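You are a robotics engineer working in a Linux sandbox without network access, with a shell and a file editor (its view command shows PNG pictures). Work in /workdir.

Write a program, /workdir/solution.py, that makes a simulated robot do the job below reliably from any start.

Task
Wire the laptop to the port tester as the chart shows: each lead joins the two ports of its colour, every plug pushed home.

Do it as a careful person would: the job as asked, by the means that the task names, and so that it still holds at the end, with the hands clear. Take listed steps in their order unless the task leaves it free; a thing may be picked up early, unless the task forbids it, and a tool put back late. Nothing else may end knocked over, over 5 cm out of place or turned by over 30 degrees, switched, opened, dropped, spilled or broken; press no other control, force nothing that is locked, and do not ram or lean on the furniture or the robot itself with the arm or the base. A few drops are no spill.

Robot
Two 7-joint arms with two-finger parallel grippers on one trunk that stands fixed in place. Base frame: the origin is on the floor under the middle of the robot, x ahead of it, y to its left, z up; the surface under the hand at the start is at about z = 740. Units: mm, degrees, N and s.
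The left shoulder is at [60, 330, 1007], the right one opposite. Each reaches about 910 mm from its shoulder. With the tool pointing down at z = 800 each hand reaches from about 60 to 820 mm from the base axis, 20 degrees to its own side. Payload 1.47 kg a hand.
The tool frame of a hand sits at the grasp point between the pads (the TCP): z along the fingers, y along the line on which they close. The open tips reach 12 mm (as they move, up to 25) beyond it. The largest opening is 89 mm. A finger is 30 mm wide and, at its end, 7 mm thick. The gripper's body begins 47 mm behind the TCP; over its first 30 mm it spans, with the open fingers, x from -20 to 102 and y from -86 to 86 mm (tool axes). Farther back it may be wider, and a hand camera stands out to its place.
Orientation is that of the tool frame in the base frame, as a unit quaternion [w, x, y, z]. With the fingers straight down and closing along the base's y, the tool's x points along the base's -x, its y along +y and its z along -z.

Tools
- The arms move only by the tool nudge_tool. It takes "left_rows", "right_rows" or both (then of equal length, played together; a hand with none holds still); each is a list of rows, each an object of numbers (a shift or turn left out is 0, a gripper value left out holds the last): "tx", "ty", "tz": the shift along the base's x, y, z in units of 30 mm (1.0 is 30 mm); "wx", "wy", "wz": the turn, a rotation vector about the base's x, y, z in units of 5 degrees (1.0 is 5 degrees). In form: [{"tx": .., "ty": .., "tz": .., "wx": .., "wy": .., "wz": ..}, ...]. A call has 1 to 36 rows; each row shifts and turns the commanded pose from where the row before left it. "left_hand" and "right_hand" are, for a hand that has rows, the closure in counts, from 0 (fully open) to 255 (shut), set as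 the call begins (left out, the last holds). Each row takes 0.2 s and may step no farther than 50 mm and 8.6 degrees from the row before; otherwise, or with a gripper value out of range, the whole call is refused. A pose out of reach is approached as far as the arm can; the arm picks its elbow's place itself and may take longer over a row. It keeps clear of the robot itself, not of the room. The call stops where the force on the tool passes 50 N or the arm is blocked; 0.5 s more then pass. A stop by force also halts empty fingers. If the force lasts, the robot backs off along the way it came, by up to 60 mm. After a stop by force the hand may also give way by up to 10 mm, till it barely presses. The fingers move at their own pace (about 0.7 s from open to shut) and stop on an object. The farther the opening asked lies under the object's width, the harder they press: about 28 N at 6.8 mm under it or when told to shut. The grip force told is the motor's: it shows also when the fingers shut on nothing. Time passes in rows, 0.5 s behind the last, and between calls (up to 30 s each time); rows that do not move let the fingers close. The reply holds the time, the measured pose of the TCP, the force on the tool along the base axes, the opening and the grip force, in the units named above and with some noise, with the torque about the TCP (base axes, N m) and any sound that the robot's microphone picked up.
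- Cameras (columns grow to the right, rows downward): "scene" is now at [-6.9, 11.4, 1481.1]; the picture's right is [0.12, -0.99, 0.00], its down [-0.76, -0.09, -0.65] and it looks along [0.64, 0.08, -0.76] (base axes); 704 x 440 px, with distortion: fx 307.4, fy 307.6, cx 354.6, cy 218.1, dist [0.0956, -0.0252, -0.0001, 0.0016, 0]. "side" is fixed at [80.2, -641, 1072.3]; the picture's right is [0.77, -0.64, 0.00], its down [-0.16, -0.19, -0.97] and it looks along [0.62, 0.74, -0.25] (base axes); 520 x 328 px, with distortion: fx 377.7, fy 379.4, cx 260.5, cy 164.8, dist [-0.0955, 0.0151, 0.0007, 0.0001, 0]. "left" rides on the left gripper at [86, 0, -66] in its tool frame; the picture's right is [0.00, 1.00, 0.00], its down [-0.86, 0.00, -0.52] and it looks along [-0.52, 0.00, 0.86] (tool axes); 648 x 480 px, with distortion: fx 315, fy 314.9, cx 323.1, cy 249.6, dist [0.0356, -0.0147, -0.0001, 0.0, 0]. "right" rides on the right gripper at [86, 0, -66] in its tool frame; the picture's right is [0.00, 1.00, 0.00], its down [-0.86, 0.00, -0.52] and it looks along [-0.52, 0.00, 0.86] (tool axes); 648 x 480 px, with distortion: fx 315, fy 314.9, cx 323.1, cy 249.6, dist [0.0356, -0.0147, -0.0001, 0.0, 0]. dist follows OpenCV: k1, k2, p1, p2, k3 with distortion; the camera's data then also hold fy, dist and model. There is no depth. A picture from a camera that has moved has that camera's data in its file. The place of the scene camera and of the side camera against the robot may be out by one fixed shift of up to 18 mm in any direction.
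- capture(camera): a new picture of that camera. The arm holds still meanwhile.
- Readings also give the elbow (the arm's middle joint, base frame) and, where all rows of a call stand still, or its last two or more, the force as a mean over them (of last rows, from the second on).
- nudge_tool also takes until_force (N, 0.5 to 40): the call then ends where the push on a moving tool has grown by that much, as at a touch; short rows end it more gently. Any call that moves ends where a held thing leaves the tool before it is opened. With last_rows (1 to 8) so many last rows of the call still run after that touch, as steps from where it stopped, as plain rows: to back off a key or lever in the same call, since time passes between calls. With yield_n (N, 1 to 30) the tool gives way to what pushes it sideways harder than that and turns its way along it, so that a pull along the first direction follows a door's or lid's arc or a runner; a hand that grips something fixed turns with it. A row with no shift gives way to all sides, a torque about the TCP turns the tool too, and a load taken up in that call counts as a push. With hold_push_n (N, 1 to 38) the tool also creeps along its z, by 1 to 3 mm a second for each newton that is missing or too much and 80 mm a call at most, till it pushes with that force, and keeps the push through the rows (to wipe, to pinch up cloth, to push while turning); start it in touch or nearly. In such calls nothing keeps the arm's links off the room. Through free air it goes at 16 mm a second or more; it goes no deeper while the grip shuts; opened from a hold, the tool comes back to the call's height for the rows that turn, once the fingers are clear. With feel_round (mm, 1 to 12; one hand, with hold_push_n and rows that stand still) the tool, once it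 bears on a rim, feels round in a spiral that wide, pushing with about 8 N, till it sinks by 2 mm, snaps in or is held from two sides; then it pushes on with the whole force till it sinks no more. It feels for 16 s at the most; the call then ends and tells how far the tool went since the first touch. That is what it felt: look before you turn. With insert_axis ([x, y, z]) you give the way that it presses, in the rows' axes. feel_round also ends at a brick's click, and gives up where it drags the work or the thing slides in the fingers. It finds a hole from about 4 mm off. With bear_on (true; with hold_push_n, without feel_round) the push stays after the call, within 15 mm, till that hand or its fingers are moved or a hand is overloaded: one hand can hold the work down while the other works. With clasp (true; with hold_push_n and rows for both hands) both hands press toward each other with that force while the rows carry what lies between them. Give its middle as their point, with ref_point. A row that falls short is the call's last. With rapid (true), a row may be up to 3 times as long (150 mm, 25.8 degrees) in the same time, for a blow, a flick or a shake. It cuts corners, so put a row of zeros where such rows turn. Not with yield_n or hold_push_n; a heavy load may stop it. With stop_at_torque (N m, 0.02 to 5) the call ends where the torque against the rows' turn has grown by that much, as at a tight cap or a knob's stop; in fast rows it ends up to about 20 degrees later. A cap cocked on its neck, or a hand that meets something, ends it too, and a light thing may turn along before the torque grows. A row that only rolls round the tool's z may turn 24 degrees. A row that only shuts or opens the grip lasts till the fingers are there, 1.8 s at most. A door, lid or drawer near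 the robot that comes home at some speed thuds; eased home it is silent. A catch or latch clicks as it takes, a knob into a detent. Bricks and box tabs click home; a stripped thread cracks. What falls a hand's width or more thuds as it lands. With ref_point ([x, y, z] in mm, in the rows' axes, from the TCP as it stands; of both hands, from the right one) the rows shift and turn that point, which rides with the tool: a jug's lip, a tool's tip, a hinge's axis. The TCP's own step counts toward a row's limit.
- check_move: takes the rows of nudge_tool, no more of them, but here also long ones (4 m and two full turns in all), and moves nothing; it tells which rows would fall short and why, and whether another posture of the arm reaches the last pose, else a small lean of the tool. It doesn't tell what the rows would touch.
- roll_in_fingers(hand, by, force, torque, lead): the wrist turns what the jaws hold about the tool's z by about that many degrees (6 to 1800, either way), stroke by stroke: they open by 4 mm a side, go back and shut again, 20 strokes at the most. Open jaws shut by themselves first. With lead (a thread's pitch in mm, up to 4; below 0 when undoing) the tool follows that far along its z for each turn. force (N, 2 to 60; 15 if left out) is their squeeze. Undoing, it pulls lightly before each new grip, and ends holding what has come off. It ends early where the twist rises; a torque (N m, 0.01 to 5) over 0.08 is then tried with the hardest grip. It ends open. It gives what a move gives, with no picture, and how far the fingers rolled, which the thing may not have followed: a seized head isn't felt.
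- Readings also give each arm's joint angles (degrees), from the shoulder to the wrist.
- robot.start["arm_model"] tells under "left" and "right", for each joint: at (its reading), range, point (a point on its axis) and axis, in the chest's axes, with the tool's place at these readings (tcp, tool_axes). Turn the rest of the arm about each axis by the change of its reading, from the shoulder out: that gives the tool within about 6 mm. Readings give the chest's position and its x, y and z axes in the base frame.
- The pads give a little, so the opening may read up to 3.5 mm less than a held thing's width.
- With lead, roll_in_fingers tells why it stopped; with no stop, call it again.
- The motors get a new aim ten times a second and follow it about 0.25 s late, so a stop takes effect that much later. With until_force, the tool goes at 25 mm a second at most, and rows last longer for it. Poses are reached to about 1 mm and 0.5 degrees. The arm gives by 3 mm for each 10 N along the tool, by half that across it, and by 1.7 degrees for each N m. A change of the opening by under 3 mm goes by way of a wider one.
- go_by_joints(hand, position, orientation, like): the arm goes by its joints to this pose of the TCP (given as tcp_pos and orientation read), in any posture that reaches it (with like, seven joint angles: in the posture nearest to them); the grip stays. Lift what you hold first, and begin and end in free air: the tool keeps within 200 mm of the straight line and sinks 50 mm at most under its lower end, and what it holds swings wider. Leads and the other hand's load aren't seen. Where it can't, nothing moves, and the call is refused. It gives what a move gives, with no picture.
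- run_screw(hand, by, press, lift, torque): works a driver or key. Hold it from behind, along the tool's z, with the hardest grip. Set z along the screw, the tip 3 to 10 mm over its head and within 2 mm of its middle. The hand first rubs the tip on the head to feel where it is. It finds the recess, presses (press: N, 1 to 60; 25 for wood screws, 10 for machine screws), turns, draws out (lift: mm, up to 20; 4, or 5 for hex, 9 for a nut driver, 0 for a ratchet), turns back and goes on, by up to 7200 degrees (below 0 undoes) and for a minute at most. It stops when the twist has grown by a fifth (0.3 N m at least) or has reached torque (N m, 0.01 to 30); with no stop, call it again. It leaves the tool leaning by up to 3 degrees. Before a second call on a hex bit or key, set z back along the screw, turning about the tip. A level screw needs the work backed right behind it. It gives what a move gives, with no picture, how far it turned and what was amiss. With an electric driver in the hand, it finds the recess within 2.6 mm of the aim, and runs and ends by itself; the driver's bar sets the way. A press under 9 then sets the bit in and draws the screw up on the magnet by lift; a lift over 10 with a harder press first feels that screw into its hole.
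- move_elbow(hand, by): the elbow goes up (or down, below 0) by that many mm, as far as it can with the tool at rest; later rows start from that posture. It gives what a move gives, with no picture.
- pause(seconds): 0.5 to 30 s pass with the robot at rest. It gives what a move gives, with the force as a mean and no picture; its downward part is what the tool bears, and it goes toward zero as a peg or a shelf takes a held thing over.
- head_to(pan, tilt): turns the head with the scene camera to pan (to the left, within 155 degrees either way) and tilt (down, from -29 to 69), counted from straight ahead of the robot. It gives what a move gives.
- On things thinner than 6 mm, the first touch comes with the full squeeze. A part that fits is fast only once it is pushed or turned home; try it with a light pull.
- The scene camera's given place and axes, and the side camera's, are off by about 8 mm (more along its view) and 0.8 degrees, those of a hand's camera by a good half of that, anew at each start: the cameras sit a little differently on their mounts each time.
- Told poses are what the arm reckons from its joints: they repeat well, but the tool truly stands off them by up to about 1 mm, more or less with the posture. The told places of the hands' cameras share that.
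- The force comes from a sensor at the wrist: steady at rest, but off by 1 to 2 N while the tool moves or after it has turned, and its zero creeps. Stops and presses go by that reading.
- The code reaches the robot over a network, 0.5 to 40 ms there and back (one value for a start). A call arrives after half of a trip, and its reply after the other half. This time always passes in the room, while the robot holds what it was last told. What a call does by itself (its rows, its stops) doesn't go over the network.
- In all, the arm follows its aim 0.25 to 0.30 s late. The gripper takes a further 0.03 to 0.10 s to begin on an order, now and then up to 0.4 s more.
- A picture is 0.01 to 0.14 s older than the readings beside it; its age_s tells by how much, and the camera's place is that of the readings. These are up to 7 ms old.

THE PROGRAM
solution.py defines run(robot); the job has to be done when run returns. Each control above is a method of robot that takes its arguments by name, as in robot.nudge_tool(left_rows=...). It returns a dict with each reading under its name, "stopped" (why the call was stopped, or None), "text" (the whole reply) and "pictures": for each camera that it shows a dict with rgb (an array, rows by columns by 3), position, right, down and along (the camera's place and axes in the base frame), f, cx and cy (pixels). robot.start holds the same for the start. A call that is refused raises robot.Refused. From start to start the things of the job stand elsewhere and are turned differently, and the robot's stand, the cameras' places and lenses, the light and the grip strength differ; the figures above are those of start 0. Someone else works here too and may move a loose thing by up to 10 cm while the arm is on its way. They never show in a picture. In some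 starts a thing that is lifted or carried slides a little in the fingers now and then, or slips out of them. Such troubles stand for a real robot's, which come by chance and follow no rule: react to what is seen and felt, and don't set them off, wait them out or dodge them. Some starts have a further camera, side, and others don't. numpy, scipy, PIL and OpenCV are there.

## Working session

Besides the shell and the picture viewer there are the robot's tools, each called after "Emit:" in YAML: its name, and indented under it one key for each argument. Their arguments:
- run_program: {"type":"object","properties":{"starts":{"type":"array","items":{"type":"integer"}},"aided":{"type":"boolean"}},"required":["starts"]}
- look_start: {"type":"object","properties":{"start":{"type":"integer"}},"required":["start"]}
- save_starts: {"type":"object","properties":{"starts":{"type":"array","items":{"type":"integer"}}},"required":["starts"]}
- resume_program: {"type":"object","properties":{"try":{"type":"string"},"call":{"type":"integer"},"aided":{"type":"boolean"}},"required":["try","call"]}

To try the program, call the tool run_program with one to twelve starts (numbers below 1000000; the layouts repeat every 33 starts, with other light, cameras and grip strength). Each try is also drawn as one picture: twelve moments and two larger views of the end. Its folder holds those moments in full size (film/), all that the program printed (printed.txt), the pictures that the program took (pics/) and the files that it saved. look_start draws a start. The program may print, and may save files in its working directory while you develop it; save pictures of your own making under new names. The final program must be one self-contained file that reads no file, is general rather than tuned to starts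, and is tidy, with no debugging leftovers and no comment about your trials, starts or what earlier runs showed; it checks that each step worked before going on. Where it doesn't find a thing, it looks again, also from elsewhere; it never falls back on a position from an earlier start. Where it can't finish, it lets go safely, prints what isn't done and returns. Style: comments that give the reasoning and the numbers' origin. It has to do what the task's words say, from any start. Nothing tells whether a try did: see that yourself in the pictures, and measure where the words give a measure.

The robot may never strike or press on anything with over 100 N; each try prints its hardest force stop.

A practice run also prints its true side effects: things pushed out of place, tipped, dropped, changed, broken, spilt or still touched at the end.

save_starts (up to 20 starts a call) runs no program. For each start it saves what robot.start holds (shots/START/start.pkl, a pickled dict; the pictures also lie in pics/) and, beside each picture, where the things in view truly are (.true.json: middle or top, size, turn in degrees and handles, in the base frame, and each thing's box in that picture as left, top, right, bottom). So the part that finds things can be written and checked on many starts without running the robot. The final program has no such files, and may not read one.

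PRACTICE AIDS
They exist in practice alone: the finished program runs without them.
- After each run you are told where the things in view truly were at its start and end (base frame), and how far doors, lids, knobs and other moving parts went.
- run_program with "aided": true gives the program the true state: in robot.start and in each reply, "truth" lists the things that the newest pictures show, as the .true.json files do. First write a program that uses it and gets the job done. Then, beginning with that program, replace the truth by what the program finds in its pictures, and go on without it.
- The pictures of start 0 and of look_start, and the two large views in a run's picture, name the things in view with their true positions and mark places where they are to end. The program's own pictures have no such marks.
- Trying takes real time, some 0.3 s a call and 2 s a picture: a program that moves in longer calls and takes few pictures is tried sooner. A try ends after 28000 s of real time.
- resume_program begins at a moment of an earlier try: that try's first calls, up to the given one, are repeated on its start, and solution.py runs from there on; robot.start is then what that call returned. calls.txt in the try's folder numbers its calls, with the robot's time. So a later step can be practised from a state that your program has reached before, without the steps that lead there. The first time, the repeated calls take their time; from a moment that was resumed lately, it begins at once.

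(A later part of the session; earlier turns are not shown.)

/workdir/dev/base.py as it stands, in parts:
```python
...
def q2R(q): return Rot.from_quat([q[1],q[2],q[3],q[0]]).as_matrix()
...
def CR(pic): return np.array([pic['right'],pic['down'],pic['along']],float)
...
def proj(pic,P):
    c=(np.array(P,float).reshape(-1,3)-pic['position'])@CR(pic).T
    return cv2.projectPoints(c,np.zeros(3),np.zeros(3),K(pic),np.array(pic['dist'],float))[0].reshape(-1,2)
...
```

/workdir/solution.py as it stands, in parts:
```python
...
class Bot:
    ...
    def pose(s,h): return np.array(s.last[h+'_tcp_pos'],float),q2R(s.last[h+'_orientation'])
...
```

View /workdir/view/a.png

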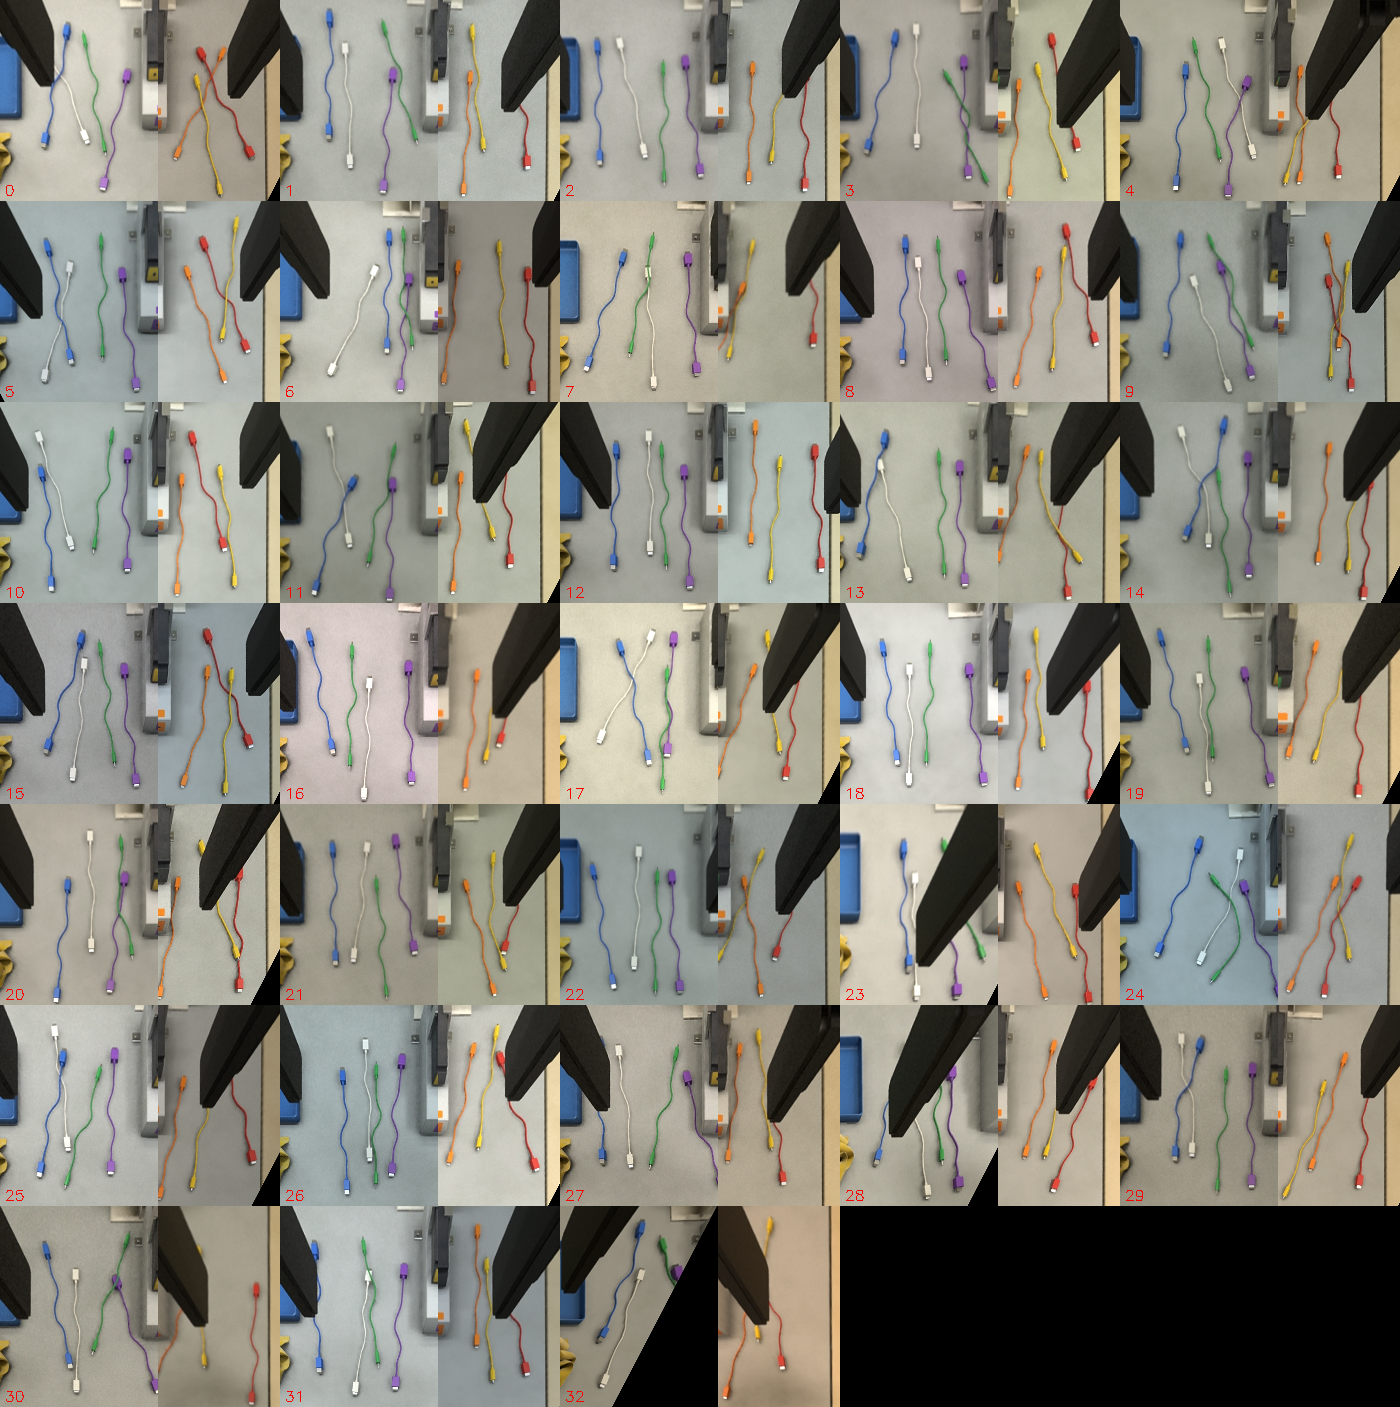

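```bash
cd /workdir; python3 - <<'E'
import sys; sys.path.insert(0,'dev')
from base import *
np.set_printoptions(suppress=True,precision=4,linewidth=150)
for h in('left','right'):
    a=[]
    for s in range(33):
        d=pickle.load(open(f'shots/{s}/start.pkl','rb')); p=d['pictures'][h]; m=d['arm_model'][h]
        R=q2R(d[h+'_orientation']); a.append(np.r_[R.T@(p['position']-d[h+'_tcp_pos']),(CR(p)@R).ravel(),p['cx'],p['cy'],p['dist'][0]])
    print(np.mean(a,0),np.std(a,0))
import json
# colour statistics
S={}
for s in range(33):
    d=pickle.load(open(f'shots/{s}/start.pkl','rb'))
    for h in('left','right'):
        p=d['pictures'][h]; im=p['rgb'].astype(np.float32)
        G=np.array(np.meshgrid(np.arange(420,580,8.),np.arange(-300,300,8.),[740.])).reshape(3,-1).T
        uv=proj(p,G).astype(int); ok=(uv[:,0]>0)&(uv[:,0]<648)&(uv[:,1]>0)&(uv[:,1]<300)
        if ok.sum()<50: continue
        g=np.median(im[uv[ok,1],uv[ok,0]],0); S.setdefault('grey',[]).append(np.r_[g.mean(),g/g.mean()])
        w=im/g; hsv=cv2.cvtColor(w,cv2.COLOR_RGB2HSV)
        for t in json.load(open(f'shots/{s}/pics/000_{h}.true.json'))['things']:
            if 'plug' in t['name'] and t['centre'][0]<620:
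                u,v=proj(p,t['centre'])[0].astype(int)
                if 60<u<590 and 20<v<300:
                    c=cv2.blur(w[v-14:v+14,u-14:u+14],(3,3)).reshape(-1,1,3); hs=cv2.cvtColor(c,cv2.COLOR_RGB2HSV)[:,0]
                    n=t['name'].split()[0]
                    if n=='white': k=np.argsort(-c[:,0].min(1))[:60]
                    else: k=np.argsort(-hs[:,1]*(abs((hs[:,0]-dict(red=2,yellow=47,blue=215,purple=280)[n]+180)%360-180)<14+20*(n in('blue','purple'))))[:60]
                    m=np.median(hs[k],0); m[0]=(m[0]+30)%360-30; S.setdefault(n,[]).append(np.r_[m,g.mean()])
np.set_printoptions(precision=2)
for k,v in S.items(): print(k,len(v),*np.percentile(v,[0,10,50,90,100],0),sep='\n  ')
print(np.array(sorted(S['white'],key=lambda r:r[3])).T)
E
```

```text
[ 86.5217  -0.1799 -65.2892   0.0001   1.      -0.0001  -0.8559  -0.      -0.5172  -0.5172   0.0002   0.8559 323.1    249.6      0.0356] [0.7735 0.5939 0.2434 0.0013 0.     0.0009 0.0005 0.0012 0.0009 0.0009 0.001  0.0005 0.     0.     0.    ]
[ 86.6175   0.086  -66.6464   0.       1.      -0.0001  -0.8559  -0.      -0.5171  -0.5171   0.0002   0.8559 323.1    249.6      0.0356] [0.5424 0.6087 0.2833 0.0012 0.     0.001  0.0006 0.0012 0.001  0.001  0.001  0.0006 0.     0.     0.    ]
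grey
  66
  [129.33   0.9    0.99   0.85]
  [148.     0.97   1.01   0.91]
  [165.5    1.03   1.02   0.95]
  [189.67   1.07   1.03   1.  ]
  [205.     1.14   1.05   1.07]
blue
  32
  [219.97   0.55   0.71 136.67]
  [220.65   0.57   0.85 149.07]
  [221.34   0.64   1.14 161.42]
  [222.14   0.68   1.31 190.7 ]
  [222.58   0.69   1.41 205.  ]
purple
  51
  [270.34   0.43   0.4  137.67]
  [270.84   0.45   0.53 150.  ]
  [271.81   0.49   1.02 166.  ]
  [272.88   0.53   1.11 191.33]
  [275.8    0.55   1.16 205.  ]
white
  38
  [-28.62   0.01   1.19 137.67]
  [ 13.86   0.01   1.28 149.9 ]
  [ 37.83   0.03   1.4  165.17]
  [259.64   0.05   1.46 188.9 ]
  [319.39   0.13   1.54 205.  ]
yellow
  33
  [ 47.14   0.7    1.04 129.33]
  [ 47.41   0.73   1.18 148.  ]
  [ 48.23   0.76   1.25 168.  ]
  [ 48.88   0.79   1.31 187.6 ]
  [ 51.47   0.79   1.37 198.  ]
red
  30
  [  1.95   0.63   0.69 129.33]
  [  2.55   0.68   0.74 147.8 ]
  [  3.1    0.71   0.91 167.  ]
  [  3.75   0.73   1.21 185.03]
  [  3.99   0.75   1.29 198.  ]
[[258.21 -28.62  30.29  25.14  24.04 295.01 -12.18  36.72  44.75  28.85  27.78  35.01  54.36  33.71  19.81  42.33  16.16 262.98  36.49  24.85 -25.21
   13.14  38.95 244.56 103.09  14.17 257.87  14.46 319.39 274.81  43.53 221.63  22.62 229.92 227.28 185.99 230.34 232.67]
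 [  0.01   0.01   0.04   0.03   0.03   0.03   0.04   0.05   0.02   0.02   0.03   0.02   0.01   0.05   0.01   0.05   0.01   0.02   0.02   0.03   0.03
    0.02   0.03   0.03   0.01   0.02   0.01   0.02   0.01   0.01   0.03   0.09   0.03   0.08   0.05   0.07   0.13   0.04]
 [  1.5    1.41   1.45   1.54   1.38   1.46   1.46   1.22   1.51   1.46   1.41   1.42   1.45   1.21   1.38   1.19   1.43   1.36   1.38   1.32   1.42
    1.42   1.35   1.42   1.28   1.36   1.34   1.39   1.34   1.44   1.32   1.46   1.37   1.43   1.36   1.33   1.4    1.27]
 [137.67 145.   149.   149.67 150.   150.33 151.33 151.67 153.67 154.   156.   158.   158.   159.   160.33 160.5  161.33 162.33 164.33 166.   166.33
  167.33 171.   171.33 171.33 174.   174.33 174.67 175.33 175.33 177.33 183.67 183.67 188.   191.   195.17 198.   205.  ]]
```

```bash
cd /workdir; python3 - <<'E'
import sys; sys.path.insert(0,'dev')
from base import *
np.set_printoptions(suppress=True,precision=2,linewidth=150)
for i in range(20,40):
    p=pickle.load(open(f'runs/005_start0/p{i:03d}.pkl','rb')); t,R=p['pose'][p['cam']]
    print(i,R.T@(p['position']-t),p['position']-t-R@[86,0,-66])
for s in range(14):
    d=pickle.load(open(f'shots/{s}/start.pkl','rb')); o=[]
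    for h in('left','right'):
        p=d['pictures'][h];R=q2R(d[h+'_orientation']); o+=[np.array(d[h+'_tcp_pos']),R.T@(p['position']-d[h+'_tcp_pos'])]
    print(s,*o)
E
```

```text
20 [ 86.92   0.42 -65.86] [ 0.59 -0.42  0.72]
21 [ 87.29   0.27 -66.14] [ 0.81 -0.28  1.01]
22 [ 87.29   0.07 -65.86] [ 1.01 -0.08  0.81]
23 [ 87.09   0.55 -66.48] [0.83 0.33 0.96]
24 [ 87.48  -0.42 -66.09] [ 0.98 -0.86  0.81]
25 [ 87.19   0.33 -66.52] [ 0.93 -0.34  0.9 ]
26 [ 86.1    0.55 -66.9 ] [0.54 0.1  0.9 ]
27 [ 85.73  -0.23 -66.64] [ 0.26 -0.24  0.65]
28 [ 85.66  -0.3  -66.15] [ 0.27 -0.3   0.26]
29 [ 85.62  -0.59 -66.25] [ 0.27 -0.59  0.36]
30 [ 86.54   0.5  -64.99] [ 0.28  1.07 -0.59]
31 [ 86.63   0.66 -65.32] [ 0.34  1.03 -0.34]
32 [ 86.47   0.93 -64.98] [ 0.54  1.13 -0.74]
33 [ 86.17   0.98 -65.8 ] [-0.06  0.92 -0.41]
34 [ 87.13   1.19 -65.3 ] [ 0.81  1.55 -0.34]
35 [ 85.83   1.35 -65.91] [ 0.31  1.12 -0.71]
36 [ 85.22   0.28 -66.35] [ 0.05  0.62 -0.65]
37 [ 85.39  -0.38 -65.68] [ 0.1   0.64 -0.44]
38 [ 85.21  -0.3  -65.83] [ 0.1   0.63 -0.58]
39 [ 85.46  -0.42 -65.6 ] [ 0.33  0.66 -0.3 ]
0 [ 403.9  226.2 1082. ] [ 86.07   0.9  -65.37] [ 455.7  -81.3 1021.7] [ 85.7  -0.1 -66.9]
1 [ 366.8  137.4 1097.9] [ 87.4   -0.67 -65.2 ] [ 414.1 -207.1 1041.4] [ 86.77   0.66 -66.87]
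2 [ 347.3  180.4 1110.6] [ 85.6   0.2 -65.5] [ 414.1 -206.3 1074.1] [ 85.97  -0.6  -66.77]
3 [ 351.2  173.3 1101.7] [ 87.1  -0.3 -65.5] [ 358.8 -158.9 1098.4] [ 86.4    0.63 -66.6 ]
4 [ 422.9  187.8 1058.1] [ 87.2    0.29 -65.3 ] [ 375.3 -111.8 1109.2] [ 87.63   0.6  -65.62]
5 [ 431.7  269.4 1010.3] [ 85.6   -0.27 -65.4 ] [ 446.6 -122.2 1047.2] [ 86.7   -0.97 -66.82]
6 [ 423.4  185.8 1084.9] [ 85.1   0.8 -64.3] [ 439.6 -144.5 1068.1] [ 85.97  -0.2  -66.37]
7 [ 462.3  416.1 1097. ] [ 87.   -1.1 -64.9] [ 388.5  -47.7 1090.2] [ 87.1    0.33 -66.6 ]
8 [ 406.9  362.6 1044.2] [ 87.2   -0.47 -65.3 ] [ 387.4  -56.  1097.8] [ 86.7    0.43 -66.7 ]
9 [ 385.7  255.5 1083.5] [ 86.87  -1.   -65.47] [ 375.7 -110.8 1107.9] [ 87.2   0.6 -66.7]
10 [ 450.2  272.4 1014.8] [ 87.3  -0.5 -65.3] [ 442.7 -134.5 1063. ] [ 86.8   0.7 -66.6]
11 [ 358.4  158.6 1088.5] [ 87.    -1.23 -65.2 ] [ 372.1 -123.3 1099.3] [ 87.5    0.32 -67.  ]
12 [ 422.9  326.6 1022.5] [ 85.27   0.   -65.27] [ 384.4  -73.8 1053.3] [ 86.4  -0.9 -66.8]
13 [ 435.9  155.5 1016.9] [ 86.3   0.6 -65.4] [ 363.9 -145.1 1112.5] [ 85.77   0.   -66.67]
```

```bash
cd /workdir; mkdir -p src; cat > src/a_head.py <<'E'
"""Wire the laptop to the port tester: seven leads, each between the two ports of its colour.

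Units: mm, degrees, N. A heading is a direction on the table, counted from the base's x to its y.
"""
from collections import namedtuple

import cv2
import numpy as np
from scipy.ndimage import gaussian_filter1d, map_coordinates
from scipy.optimize import least_squares
from scipy.spatial.transform import Rotation

# ----------------------------------------------------------------------------------------------
# The parts. Sizes are measured in hand-camera pictures, hue and saturation after white balance.
# ----------------------------------------------------------------------------------------------

Kind = namedtuple("Kind", "hue sat length width height tip round")
KINDS = {
    "purple": Kind(272, 0.50, 28.0, 20.0, 11.0, 9.0, False),  # HDMI
    "yellow": Kind(48, 0.78, 28.0, 12.0, 12.0, 10.0, True),   # power barrel
    "white": Kind(None, 0.0, 28.0, 16.0, 10.0, 9.0, False),   # USB-A
    "blue": Kind(221, 0.65, 28.0, 15.0, 13.0, 13.0, False),   # network
    "green": Kind(133, 0.58, 28.0, 10.0, 10.0, 12.0, True),   # audio jack
    "red": Kind(3, 0.72, 28.0, 16.0, 10.0, 9.0, False),       # USB-A
    "orange": Kind(24, 0.75, 28.0, 13.0, 8.0, 7.0, False),    # USB-C
}
RELIEF = 8.0     # the cone between a plug's body and its cable
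CABLE = 260.0    # between the two cones

# The ports from left to right, as the chart shows them.
ROWS = {
    "tester": ("purple", "yellow", "white", "blue", "green", "red", "orange"),
    "laptop": ("yellow", "blue", "purple", "red", "white", "orange", "green"),
}
# The rig's frame: origin on the table under the tester's middle port, x into the ports, z up.
PITCH = 42.0
ROW_MIDDLE = {"tester": (0.0, 0.0, 26.0), "laptop": (80.0, 21.0, 66.0)}
TESTER_BOX = ((0.0, 300.0), (-156.0, 172.0), (0.0, 50.4))
LAPTOP_BOX = ((80.0, 300.0), (-142.0, 170.0), (50.4, 92.0))

TABLE_Z = 740.0                          # from the robot's description; refined by touch
CAMERA_AT = np.array([86.0, 0.0, -66.0])  # the hand camera in the tool frame, as described
CAMERA_AXES = np.array([[0.0, 1.0, 0.0], [-0.8559, 0.0, -0.5172], [-0.5172, 0.0, 0.8559]])
FINGER_REACH = 25.3                      # tips beyond the TCP at openings of 8 to 30 mm
FINGER_HALF = 15.0                       # half a finger's width
UP = np.array([0.0, 0.0, 1.0])


def turn(axis, degrees):
    return Rotation.from_euler(axis, degrees, degrees=True).as_matrix()


def toward(heading):
    return np.array([np.cos(np.radians(heading)), np.sin(np.radians(heading)), 0.0])


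def heading_of(vector):
    return float(np.degrees(np.arctan2(vector[1], vector[0])))


def wrap(degrees):
    return (degrees + 180.0) % 360.0 - 180.0


def tool_axes(heading, lean=0.0):
    """Fingers down, the camera behind them looking along heading; lean swings the tips ahead."""
    return turn("z", heading) @ turn("y", -lean) @ np.diag([-1.0, 1.0, -1.0])


def corners(box):
    return np.array([(x, y, z) for x in box[0] for y in box[1] for z in box[2]], float)


def sample(image, uv):
    """A one-channel image at fractional (column, row) places."""
    return map_coordinates(image, [uv[..., 1], uv[..., 0]], order=1, mode="nearest")


def peak(values, index):
    """The place of the maximum near index, to a fraction of a step (by a parabola)."""
    if not 0 < index < len(values) - 1:
        return float(index)
    a, b, c = values[index - 1:index + 2]
    return index + float(np.clip(0.5 * (a - c) / min(a - 2 * b + c, -1e-9), -1, 1))


E
cat > src/b_view.py <<'E'
# ----------------------------------------------------------------------------------------------
# Pictures
# ----------------------------------------------------------------------------------------------

class View:
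    """One picture with its camera's geometry. opening is that of the fingers in a hand's picture."""

    def __init__(self, picture, mount=None, cast=None, opening=None):
        self.picture = picture
        self.rgb = picture["rgb"].astype(np.float32) / np.float32(1.0 if cast is None else cast)
        self.focal = np.array([picture["f"], picture.get("fy", picture["f"])], float)
        self.middle = np.array([picture["cx"], picture["cy"]], float)
        self.dist = np.array(picture.get("dist", np.zeros(5)), float)
        self.told_axes = np.array([picture["right"], picture["down"], picture["along"]], float)
        self.told_place = np.array(picture["position"], float)
        self.tool_axes = self.told_axes.T @ CAMERA_AXES
        self.tcp = self.told_place - self.tool_axes @ CAMERA_AT
        self.remount(np.zeros(6) if mount is None else mount)
        self.free = np.ones(self.rgb.shape[:2], np.uint8)
        if opening is not None:
            self._mask_fingers(opening)
        self._likeness = {}

    def remount(self, mount):
        """Correct the told camera pose by a shift and a turn, both in the camera's own axes."""
        self.place = self.told_place + mount[:3] @ self.told_axes
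        self.axes = Rotation.from_rotvec(mount[3:], degrees=True).as_matrix().T @ self.told_axes

    def _mask_fingers(self, opening):
        """A finger is 7 mm thick at its tip and widens in steps toward the linkage."""
        reach = np.interp(opening, (30, 54, 89), (FINGER_REACH, 22.2, 12.3))
        for side in (-1, 1):
            for thick, back in ((8, 0), (15, 18), (36, 42)):
                box = ((-16, 16), (side * opening / 2, side * (opening / 2 + thick)), (-47, reach - back + 1))
                self.fill(self.free, self.tcp + corners(box) @ self.tool_axes.T, 0)

    def project(self, points):
        seen = (np.asarray(points, float) - self.place) @ self.axes.T
        depth = np.maximum(seen[..., 2], 1.0)
        x, y = seen[..., 0] / depth, seen[..., 1] / depth
        k1, k2, p1, p2, k3 = self.dist
        r2 = np.minimum(x * x + y * y, 2.6)  # the lens model folds back beyond the picture's corners
        radial = 1 + r2 * (k1 + r2 * (k2 + r2 * k3))
        bent = np.stack([x * radial + 2 * p1 * x * y + p2 * (r2 + 2 * x * x),
                         y * radial + 2 * p2 * x * y + p1 * (r2 + 2 * y * y)], -1)
        return np.clip(bent * self.focal + self.middle, -5000, 5000)

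    def fill(self, mask, points, value):
        """Paint the outline of a convex body into mask."""
        cv2.fillConvexPoly(mask, cv2.convexHull(np.round(self.project(points)).astype(np.int32)), value)

    def shows(self, uv, mask=None):
        """Which places lie in the picture and are not behind a finger."""
        mask = self.free if mask is None else mask
        return map_coordinates(mask, [uv[..., 1], uv[..., 0]], order=0, mode="constant") > 0

    def likeness(self, colour):
        """For each pixel, how much it looks like a lead of that colour: 0 to about 1."""
        if colour not in self._likeness:
            hue, sat, value = cv2.split(cv2.cvtColor(cv2.GaussianBlur(self.rgb, (0, 0), 0.6), cv2.COLOR_RGB2HSV))
            kind = KINDS[colour]
            if kind.hue is None:
                # White is 1.2 to 1.5 times as bright as the grey table around it.
                grey = value * (1 - sat / 2)
                small = cv2.resize(np.clip(grey, 0, 255), None, fx=0.25, fy=0.25, interpolation=cv2.INTER_AREA)
                plain = cv2.resize(((sat < 0.15) & (grey > 60) & (self.free > 0)).astype(np.float32),
                                   small.shape[::-1], interpolation=cv2.INTER_AREA) > 0.95
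                small = cv2.inpaint(small.astype(np.uint8), (~plain).astype(np.uint8), 3, cv2.INPAINT_TELEA)
                table = cv2.resize(cv2.medianBlur(small, 27).astype(np.float32), grey.shape[::-1])
                span = np.clip(0.7 * (255 - table), 12, np.maximum(0.33 * table, 12))
                like = np.clip((grey - table) / span, 0, 1.2) * np.clip((0.27 - sat) / 0.1, 0, 1)
            else:
                # Red, orange and yellow are only 21 to 24 degrees of hue apart; the others have room.
                room = 11.0 if kind.hue < 60 else 26.0
                like = (np.clip((room - np.abs(wrap(hue - kind.hue))) / (0.3 * room), 0, 1)
                        * np.clip(sat / kind.sat, 0, 1.2) * np.clip((value * sat - 8) / 12, 0, 1))
            self._likeness[colour] = like.astype(np.float32)
        return self._likeness[colour]


def colour_cast(view, y_middle):
    """The tint that a camera gives the grey table, taken from the strip before the rig."""
    x, y = np.meshgrid(np.arange(420.0, 600.0, 6.0), y_middle + np.arange(-300.0, 300.0, 6.0))
    uv = view.project(np.stack([x, y, np.full_like(x, TABLE_Z)], -1))
    uv = uv[view.shows(uv)].astype(int)
    if len(uv) < 100:
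        return np.ones(3)
    colours = view.picture["rgb"][uv[:, 1], uv[:, 0]] + 1.0
    return np.median(colours / colours.mean(1, keepdims=True), 0)


E
cat > src/c_rig.py <<'E'
# ----------------------------------------------------------------------------------------------
# The rig: the tester with the laptop clamped on top. Its coloured patches also calibrate the cameras.
# ----------------------------------------------------------------------------------------------

Patch = namedtuple("Patch", "colour middle upright width height")
PATCHES = (
    [Patch(c, np.add(ROW_MIDDLE["tester"], (0, PITCH * (3 - i), 0)), True, 31.9, 32.0)
     for i, c in enumerate(ROWS["tester"])]
    + [Patch(c, np.add(ROW_MIDDLE["laptop"], (0, PITCH * (3 - i), 0)), True, 29.8, 23.5)
       for i, c in enumerate(ROWS["laptop"])]
    # The labels on the tester's top are printed a little closer together than the ports.
    + [Patch(c, np.array([13.55, 0.15 + 41.23 * (3 - i), 50.4]), False, 31.1, 17.6)
       for i, c in enumerate(ROWS["tester"])]
)


class Rig:
    def __init__(self, x, y, z, heading):
        self.origin = np.array([x, y, z], float)
        self.heading = float(heading)
        self.axes = turn("z", heading)

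    def at(self, points):
        return self.origin + np.asarray(points, float) @ self.axes.T

    def local(self, points):
        return (np.asarray(points, float) - self.origin) @ self.axes

    def port(self, row, colour):
        return self.at(np.add(ROW_MIDDLE[row], (0, PITCH * (3 - ROWS[row].index(colour)), 0)))


def search_rig(view, xs, ys, headings):
    """The rig pose among those given that puts most patches on their colour, and their number."""
    x, y, heading = (a.ravel() for a in np.meshgrid(xs, ys, headings))
    cos, sin = np.cos(np.radians(heading)), np.sin(np.radians(heading))
    score = np.zeros(len(x))
    for patch in PATCHES:
        if patch.colour != "white":
            px, py, pz = patch.middle
            uv = view.project(np.stack([x + cos * px - sin * py, y + sin * px + cos * py,
                                        np.full(len(x), TABLE_Z + pz)], -1))
            strong = cv2.GaussianBlur((view.likeness(patch.colour) > 0.6).astype(np.float32), (0, 0), 2.5)
            score += sample(strong, uv) * view.shows(uv)
    best = score.argmax()
    return Rig(x[best], y[best], TABLE_Z, heading[best]), score[best]


def patch_axes(rig, patch):
    """Across the patch, along its height and out of it."""
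    x, y, z = rig.axes.T
    return (y, z, -x) if patch.upright else (y, x, z)


def common_shift(view, rig, reach=24):
    """The shift in pixels that lays the expected patches best on their colours."""
    shifts = np.stack(np.meshgrid(*[np.arange(-reach, reach + 1.0)] * 2), -1).reshape(-1, 1, 2)
    score = -0.001 * np.linalg.norm(shifts[:, 0], axis=1)
    for patch in PATCHES:
        if patch.colour != "white":
            across, along, _ = patch_axes(rig, patch)
            spots = [a * patch.width * across + b * patch.height * along
                     for a in (-0.45, -0.3, 0.3, 0.45) for b in (-0.45, -0.3, 0.3, 0.45)]
            uv = view.project(rig.at(patch.middle) + spots) + shifts
            score += (sample(view.likeness(patch.colour), uv) * view.shows(uv)).mean(1)
    return shifts[score.argmax(), 0]


def measure_patches(view, rig, shift=(0.0, 0.0)):
    """(place on the rig, pixel) for each patch whose four edges show where they should."""
    found = []
    step, margin = 0.25, 4.0
    for patch in PATCHES:
        across, along, out = patch_axes(rig, patch)
        middle = rig.at(patch.middle)
        if (view.place - middle) @ out < 0.35 * np.linalg.norm(view.place - middle):
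            continue
        a = np.arange(-patch.width / 2 - margin, patch.width / 2 + margin, step)
        b = np.arange(-patch.height / 2 - margin, patch.height / 2 + margin, step)
        uv = view.project(middle + a[None, :, None] * across + b[:, None, None] * along) + shift
        if not view.shows(uv[::4, ::4]).all():
            continue
        flat = cv2.remap(view.rgb, uv.astype(np.float32), None, cv2.INTER_CUBIC)
        offsets = []
        for profile, places, size in ((flat[abs(b) < 0.35 * patch.height].mean(0), a, patch.width),
                                      (flat[:, abs(a) < 0.35 * patch.width].mean(1), b, patch.height)):
            slope = np.linalg.norm(gaussian_filter1d(profile, 1.5, axis=0, order=1), axis=1)
            low, high = (places[0] + step * peak(slope, np.argmax(slope * (abs(places - end) < margin - 0.5)))
                         for end in (-size / 2, size / 2))
            if abs(high - low - size) < 1.1:
                offsets.append((low + high) / 2)
        if len(offsets) == 2:
            found.append((patch.middle, view.project(middle + offsets[0] * across + offsets[1] * along) + shift))
    return found


def calibrate(views, rig):
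    """Fit the camera's seat on the hand and the rig's pose to views taken from several sides.

    Gives the mount, the rig and the share of the measured patches that agree with them.
    """
    state = np.r_[np.zeros(6), rig.origin, rig.heading]
    spread = np.array([5.0, 5.0, 5.0, 0.6, 0.6, 0.6])  # how far a hand camera is said to sit off

    def misfit(state):
        errors = [0.3 * state[:6] / spread]
        for view, found in zip(views, seen):
            view.remount(state[:6])
            if found:
                places, pixels = map(np.array, zip(*found))
                errors.append((view.project(Rig(*state[6:]).at(places)) - pixels).ravel())
        return np.concatenate(errors)

    for rough in (True, True, False, False):
        rig = Rig(*state[6:])
        seen = [measure_patches(view, rig, common_shift(view, rig) if rough else (0.0, 0.0)) for view in views]
        state = least_squares(misfit, state, loss="soft_l1" if rough else "cauchy", f_scale=0.5).x
        errors = misfit(state)[6:].reshape(-1, 2)
    good = np.linalg.norm(errors, axis=1) < 1.0
    note("calib", [len(f) for f in seen], np.median(abs(errors)), state)
    return state[:6], Rig(*state[6:]), good.sum() / max(len(good), 25)


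E
cat > src/e_arm.py <<'E'
# ----------------------------------------------------------------------------------------------
# Moving
# ----------------------------------------------------------------------------------------------

class Arm:
    """One arm with its camera. Rows are relative, so it keeps track of the commanded pose."""

    def __init__(self, body, name):
        self.body, self.name = body, name
        self.side = 1.0 if name == "left" else -1.0
        start = body.robot.start
        self.shoulder = np.add(start["arm_model"][name]["point"][0], start["chest position"])
        self.mount, self.cast, self.rig = np.zeros(6), None, None
        self.aim, self.aim_axes = self.place, self.axes

    def read(self, what):
        return self.body.reading[f"{self.name}_{what}"]

    @property
    def place(self):
        return np.array(self.read("tcp_pos"), float)

    @property
    def axes(self):
        return Rotation.from_quat(np.roll(self.read("orientation"), -1)).as_matrix()

    @property
    def opening(self):
        return self.read("grip_width")

    @property
    def heading(self):
        return self.wound(heading_of(self.aim_axes[:, 1]) - 90.0, self.aim, self.read("joint angles")[6])

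    def wound(self, heading, place, wrist=0.0):
        """heading plus the whole turns that bring the last joint nearest to the angle wrist.

        That joint is at 0 when the hand heads for its own shoulder. Headings counted this way can
        be blended straight: the joint then never has to pass its stops at 175 degrees.
        """
        middle = heading_of(place - self.shoulder) + self.side * (180.0 + wrist)
        return middle + wrap(heading - middle)

    def slack(self, place):
        """How far from stretched the arm is with the fingers down at place (links from arm_model)."""
        offset = np.asarray(place, float) - self.shoulder
        return 648.0 - np.hypot(np.hypot(offset[..., 0], offset[..., 1]) - 76.0, offset[..., 2] + 247.0)

    def route(self, stops, step=40.0):
        """Poses, one a row, through stops of (place, heading[, lean]), easing in and out."""
        lean = np.degrees(np.arcsin(-self.aim_axes[2, 0]))
        knots = np.array([(*self.aim, self.heading, lean)] + [(*s[0], s[1], s[2] if len(s) > 2 else 0.0) for s in stops])
        legs = np.diff(knots, axis=0)
        rows = np.maximum(np.linalg.norm(legs[:, :3], axis=1) / step, np.linalg.norm(legs[:, 3:], axis=1) / 7.8)
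        marks = np.r_[0.0, np.cumsum(rows + 1e-6)]
        count = int(np.ceil(marks[-1] + 1.2)) if marks[-1] * step > 15 else max(1, int(np.ceil(marks[-1])))
        pace = np.minimum(np.minimum(np.arange(count), np.arange(count)[::-1]) * 0.5 + 0.45, 1.0)
        along = marks[-1] * np.cumsum(pace) / pace.sum()
        poses = np.stack([np.interp(along, marks, column) for column in knots.T], 1)
        return [(pose[:3], tool_axes(pose[3], pose[4])) for pose in poses]

    def go(self, *stops, step=40.0, **options):
        return self.body.play({self: self.route(stops, step)}, **options)

    def shift(self, by, step=40.0, **options):
        """Move straight, in even rows, without turning."""
        count = max(1, int(np.ceil(np.linalg.norm(by) / step)))
        poses = [(self.aim + np.multiply(by, i / count), self.aim_axes) for i in range(1, count + 1)]
        return self.body.play({self: poses}, **options)

    def grip(self, opening):
        return self.shift(np.zeros(3), opening=opening, rest=1)

    def unwind(self, place, heading):
        """Go to a pose in the plain posture: elbow up, last joint on the near side of its stops."""
        azimuth = heading_of(place - self.shoulder)
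        like = [-self.side * azimuth, 10.0, 0.0, 110.0, 0.0, 60.0, self.side * (heading - azimuth) - 180.0]
        orientation = np.roll(Rotation.from_matrix(tool_axes(heading)).as_quat(), 1)
        self.body.reading = self.body.robot.go_by_joints(
            hand=self.name, position=list(map(float, place)), orientation=list(map(float, orientation)),
            like=list(map(float, np.clip(like, -175, 175))))
        self.aim, self.aim_axes = self.place, self.axes
        note("unwind", self.name, self.place - place, self.read("joint angles"), self.body.reading["stopped"])

    def look(self):
        picture = self.body.robot.capture(camera=self.name)["pictures"][self.name]
        return keep(self, View(picture, self.mount, self.cast, self.opening))


class Body:
    """The robot with its newest readings."""

    def __init__(self, robot):
        self.robot, self.reading = robot, robot.start
        self.heard = ""
        self.arms = [Arm(self, "left"), Arm(self, "right")]

    def play(self, routes, opening=None, rest=0, **options):
        """Run each arm's poses together; rest adds still rows. True if nothing stopped them."""
        count = max(map(len, routes.values())) + rest
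        self.heard = ""
        for first in range(0, count, 36):
            call, paths = dict(options), {}
            for arm, poses in routes.items():
                path = paths[arm] = [(arm.aim, arm.aim_axes)]
                path += [poses[min(i, len(poses) - 1)] for i in range(first, min(first + 36, count))]
                call[f"{arm.name}_rows"] = [row_between(a, b) for a, b in zip(path, path[1:])]
                if opening is not None:
                    call[f"{arm.name}_hand"] = int(np.clip(round((88.9 - opening) * 255 / 88.9), 0, 255))
            self.reading = self.robot.nudge_tool(**call)
            self.heard += str(self.reading.get("heard", ""))
            stopped = bool(self.reading["stopped"])
            for arm, path in paths.items():
                arm.aim, arm.aim_axes = path[-1]
                off = Rotation.from_matrix(arm.axes @ arm.aim_axes.T).as_rotvec(degrees=True)
                trace(arm, off, options)
                astray = np.linalg.norm(arm.place - arm.aim) > 4.0 or np.linalg.norm(off) > 2.0
                stopped |= astray
                # A stop or a row out of reach moves the robot's own aim to where the tool is.
                # Otherwise the reading scatters round the aim, and only nudges our copy of it.
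                trust = 1.0 if self.reading["stopped"] or astray else 0.25
                arm.aim = arm.aim + trust * (arm.place - arm.aim)
                arm.aim_axes = Rotation.from_rotvec(trust * off, degrees=True).as_matrix() @ arm.aim_axes
            if stopped:
                return False
        return True


def row_between(a, b):
    shift = (b[0] - a[0]) / 30.0
    spin = Rotation.from_matrix(b[1] @ a[1].T).as_rotvec(degrees=True)
    spin *= min(1.0, 8.5 / max(np.linalg.norm(spin), 1e-9)) / 5.0
    return dict(zip(("tx", "ty", "tz", "wx", "wy", "wz"), map(float, (*shift, *spin))))


E
cat > src/z_debug.py <<'E'

import pickle, time, os
np.set_printoptions(suppress=True, precision=2, linewidth=200)
_T0=time.time(); _N=[0]; _C=[0]
def note(*a): print('  #',*[round(float(x),2) if isinstance(x,(float,np.floating)) else x for x in a])
def keep(arm,view):
    _N[0]+=1
    pickle.dump(dict(view.picture,mount=arm.mount,cast=arm.cast,opening=arm.opening,arm=arm.name,tcp=arm.place,rig=None if arm.rig is None else (*arm.rig.origin,arm.rig.heading),truth=arm.body.reading.get('truth')),open('p%03d.pkl'%_N[0],'wb'))
    print('  pic p%03d'%_N[0],arm.name,'off',view.tcp-arm.place)
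    return view
def trace(arm,off,options):
    r=arm.body.reading
    print('    >c%d t%.0f r%.0f'%(_C[0],r['clock'],time.time()-_T0),arm.name[0],arm.aim.round(1),'h%.0f'%arm.heading,'e',(arm.place-arm.aim).round(1),off.round(1),'F',arm.read('contact_force'),'w',arm.opening,np.round(arm.read('joint angles')).astype(int),r['text'].split('head pan')[1].partition('\n')[2].replace('\n',' | ').replace('the force on the tool changed by as much as was asked; the commanded pose now lies on the row\'s line, as far along as the tool got','touch')[:400])
class _Count:
    def __init__(s,r): s._r=r
    def __getattr__(s,k):
        v=getattr(s._r,k)
        if k in('start','Refused'): return v
        def f(**kw):
            _C[0]+=1; return v(**kw)
        return f
_run=run
def run(robot): _run(_Count(robot))
E
cat > dev/e4.py <<'E'
def run(robot):
    body=Body(robot); L,R=body.arms
    for a in body.arms: a.unwind(np.array([470,a.side*230,1000.]),a.side*0.)
    best=None
    for a in body.arms:
        v=a.look(); a.cast=colour_cast(v,0); v=View(v.picture,None,a.cast,a.opening)
        a.rig,s=search_rig(v,np.arange(500,760,4.),np.arange(-350,350,4.),np.arange(-12,12.1,3)); note(a.cast,a.rig.origin,s)
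    park=lambda a:(np.array([360,a.side*540,1020.]),a.side*90.)
    for a,o in((L,R),(R,L)):
        o.go(park(o))
        y=a.side*max(a.side*a.rig.origin[1]+20,-80)-a.rig.origin[1]
        views=[]
        for x,z,h,l in((-50,170,0,0),(-35,70,0,0),(10,125,0,0),(-30,150,70,0),(-20,150,125,0),(-20,150,180,0),(-30,110,180,-40)):
            a.go((a.rig.at((x,y,z)),a.side*h,l),rest=2); views.append(a.look())
        a.mount,a.rig,q=calibrate(views,a.rig); note(q)
        a.go((a.rig.at((-60,y,100)),a.side*90),(a.rig.at((-60,y,32)),0),opening=22,rest=1)
        a.shift(-12*UP,step=1,until_force=3); a.look()
        a.shift(60*UP)
        a.go((np.array([490,a.rig.origin[1]+a.side*230,990]),a.side*10),opening=0); a.look()
        cs=set()
        for t in robot.start['truth']:
            if 'plug' in t['name'] and t['centre'][0]<650 and a.side*(t['centre'][1]-a.rig.origin[1])>0:
                c=np.array(t['centre']); h=a.wound(t['yaw']-90,c); note(t['name'],c,h)
                a.go((c+40*toward(h)+90*UP,h),opening=40,rest=1); a.look()
                a.go((c-6*toward(h)+50*UP,h),rest=1); a.look()
E
cat src/[a-e]*.py dev/e4.py src/z_debug.py > solution.py
```

```text
(no output)
```

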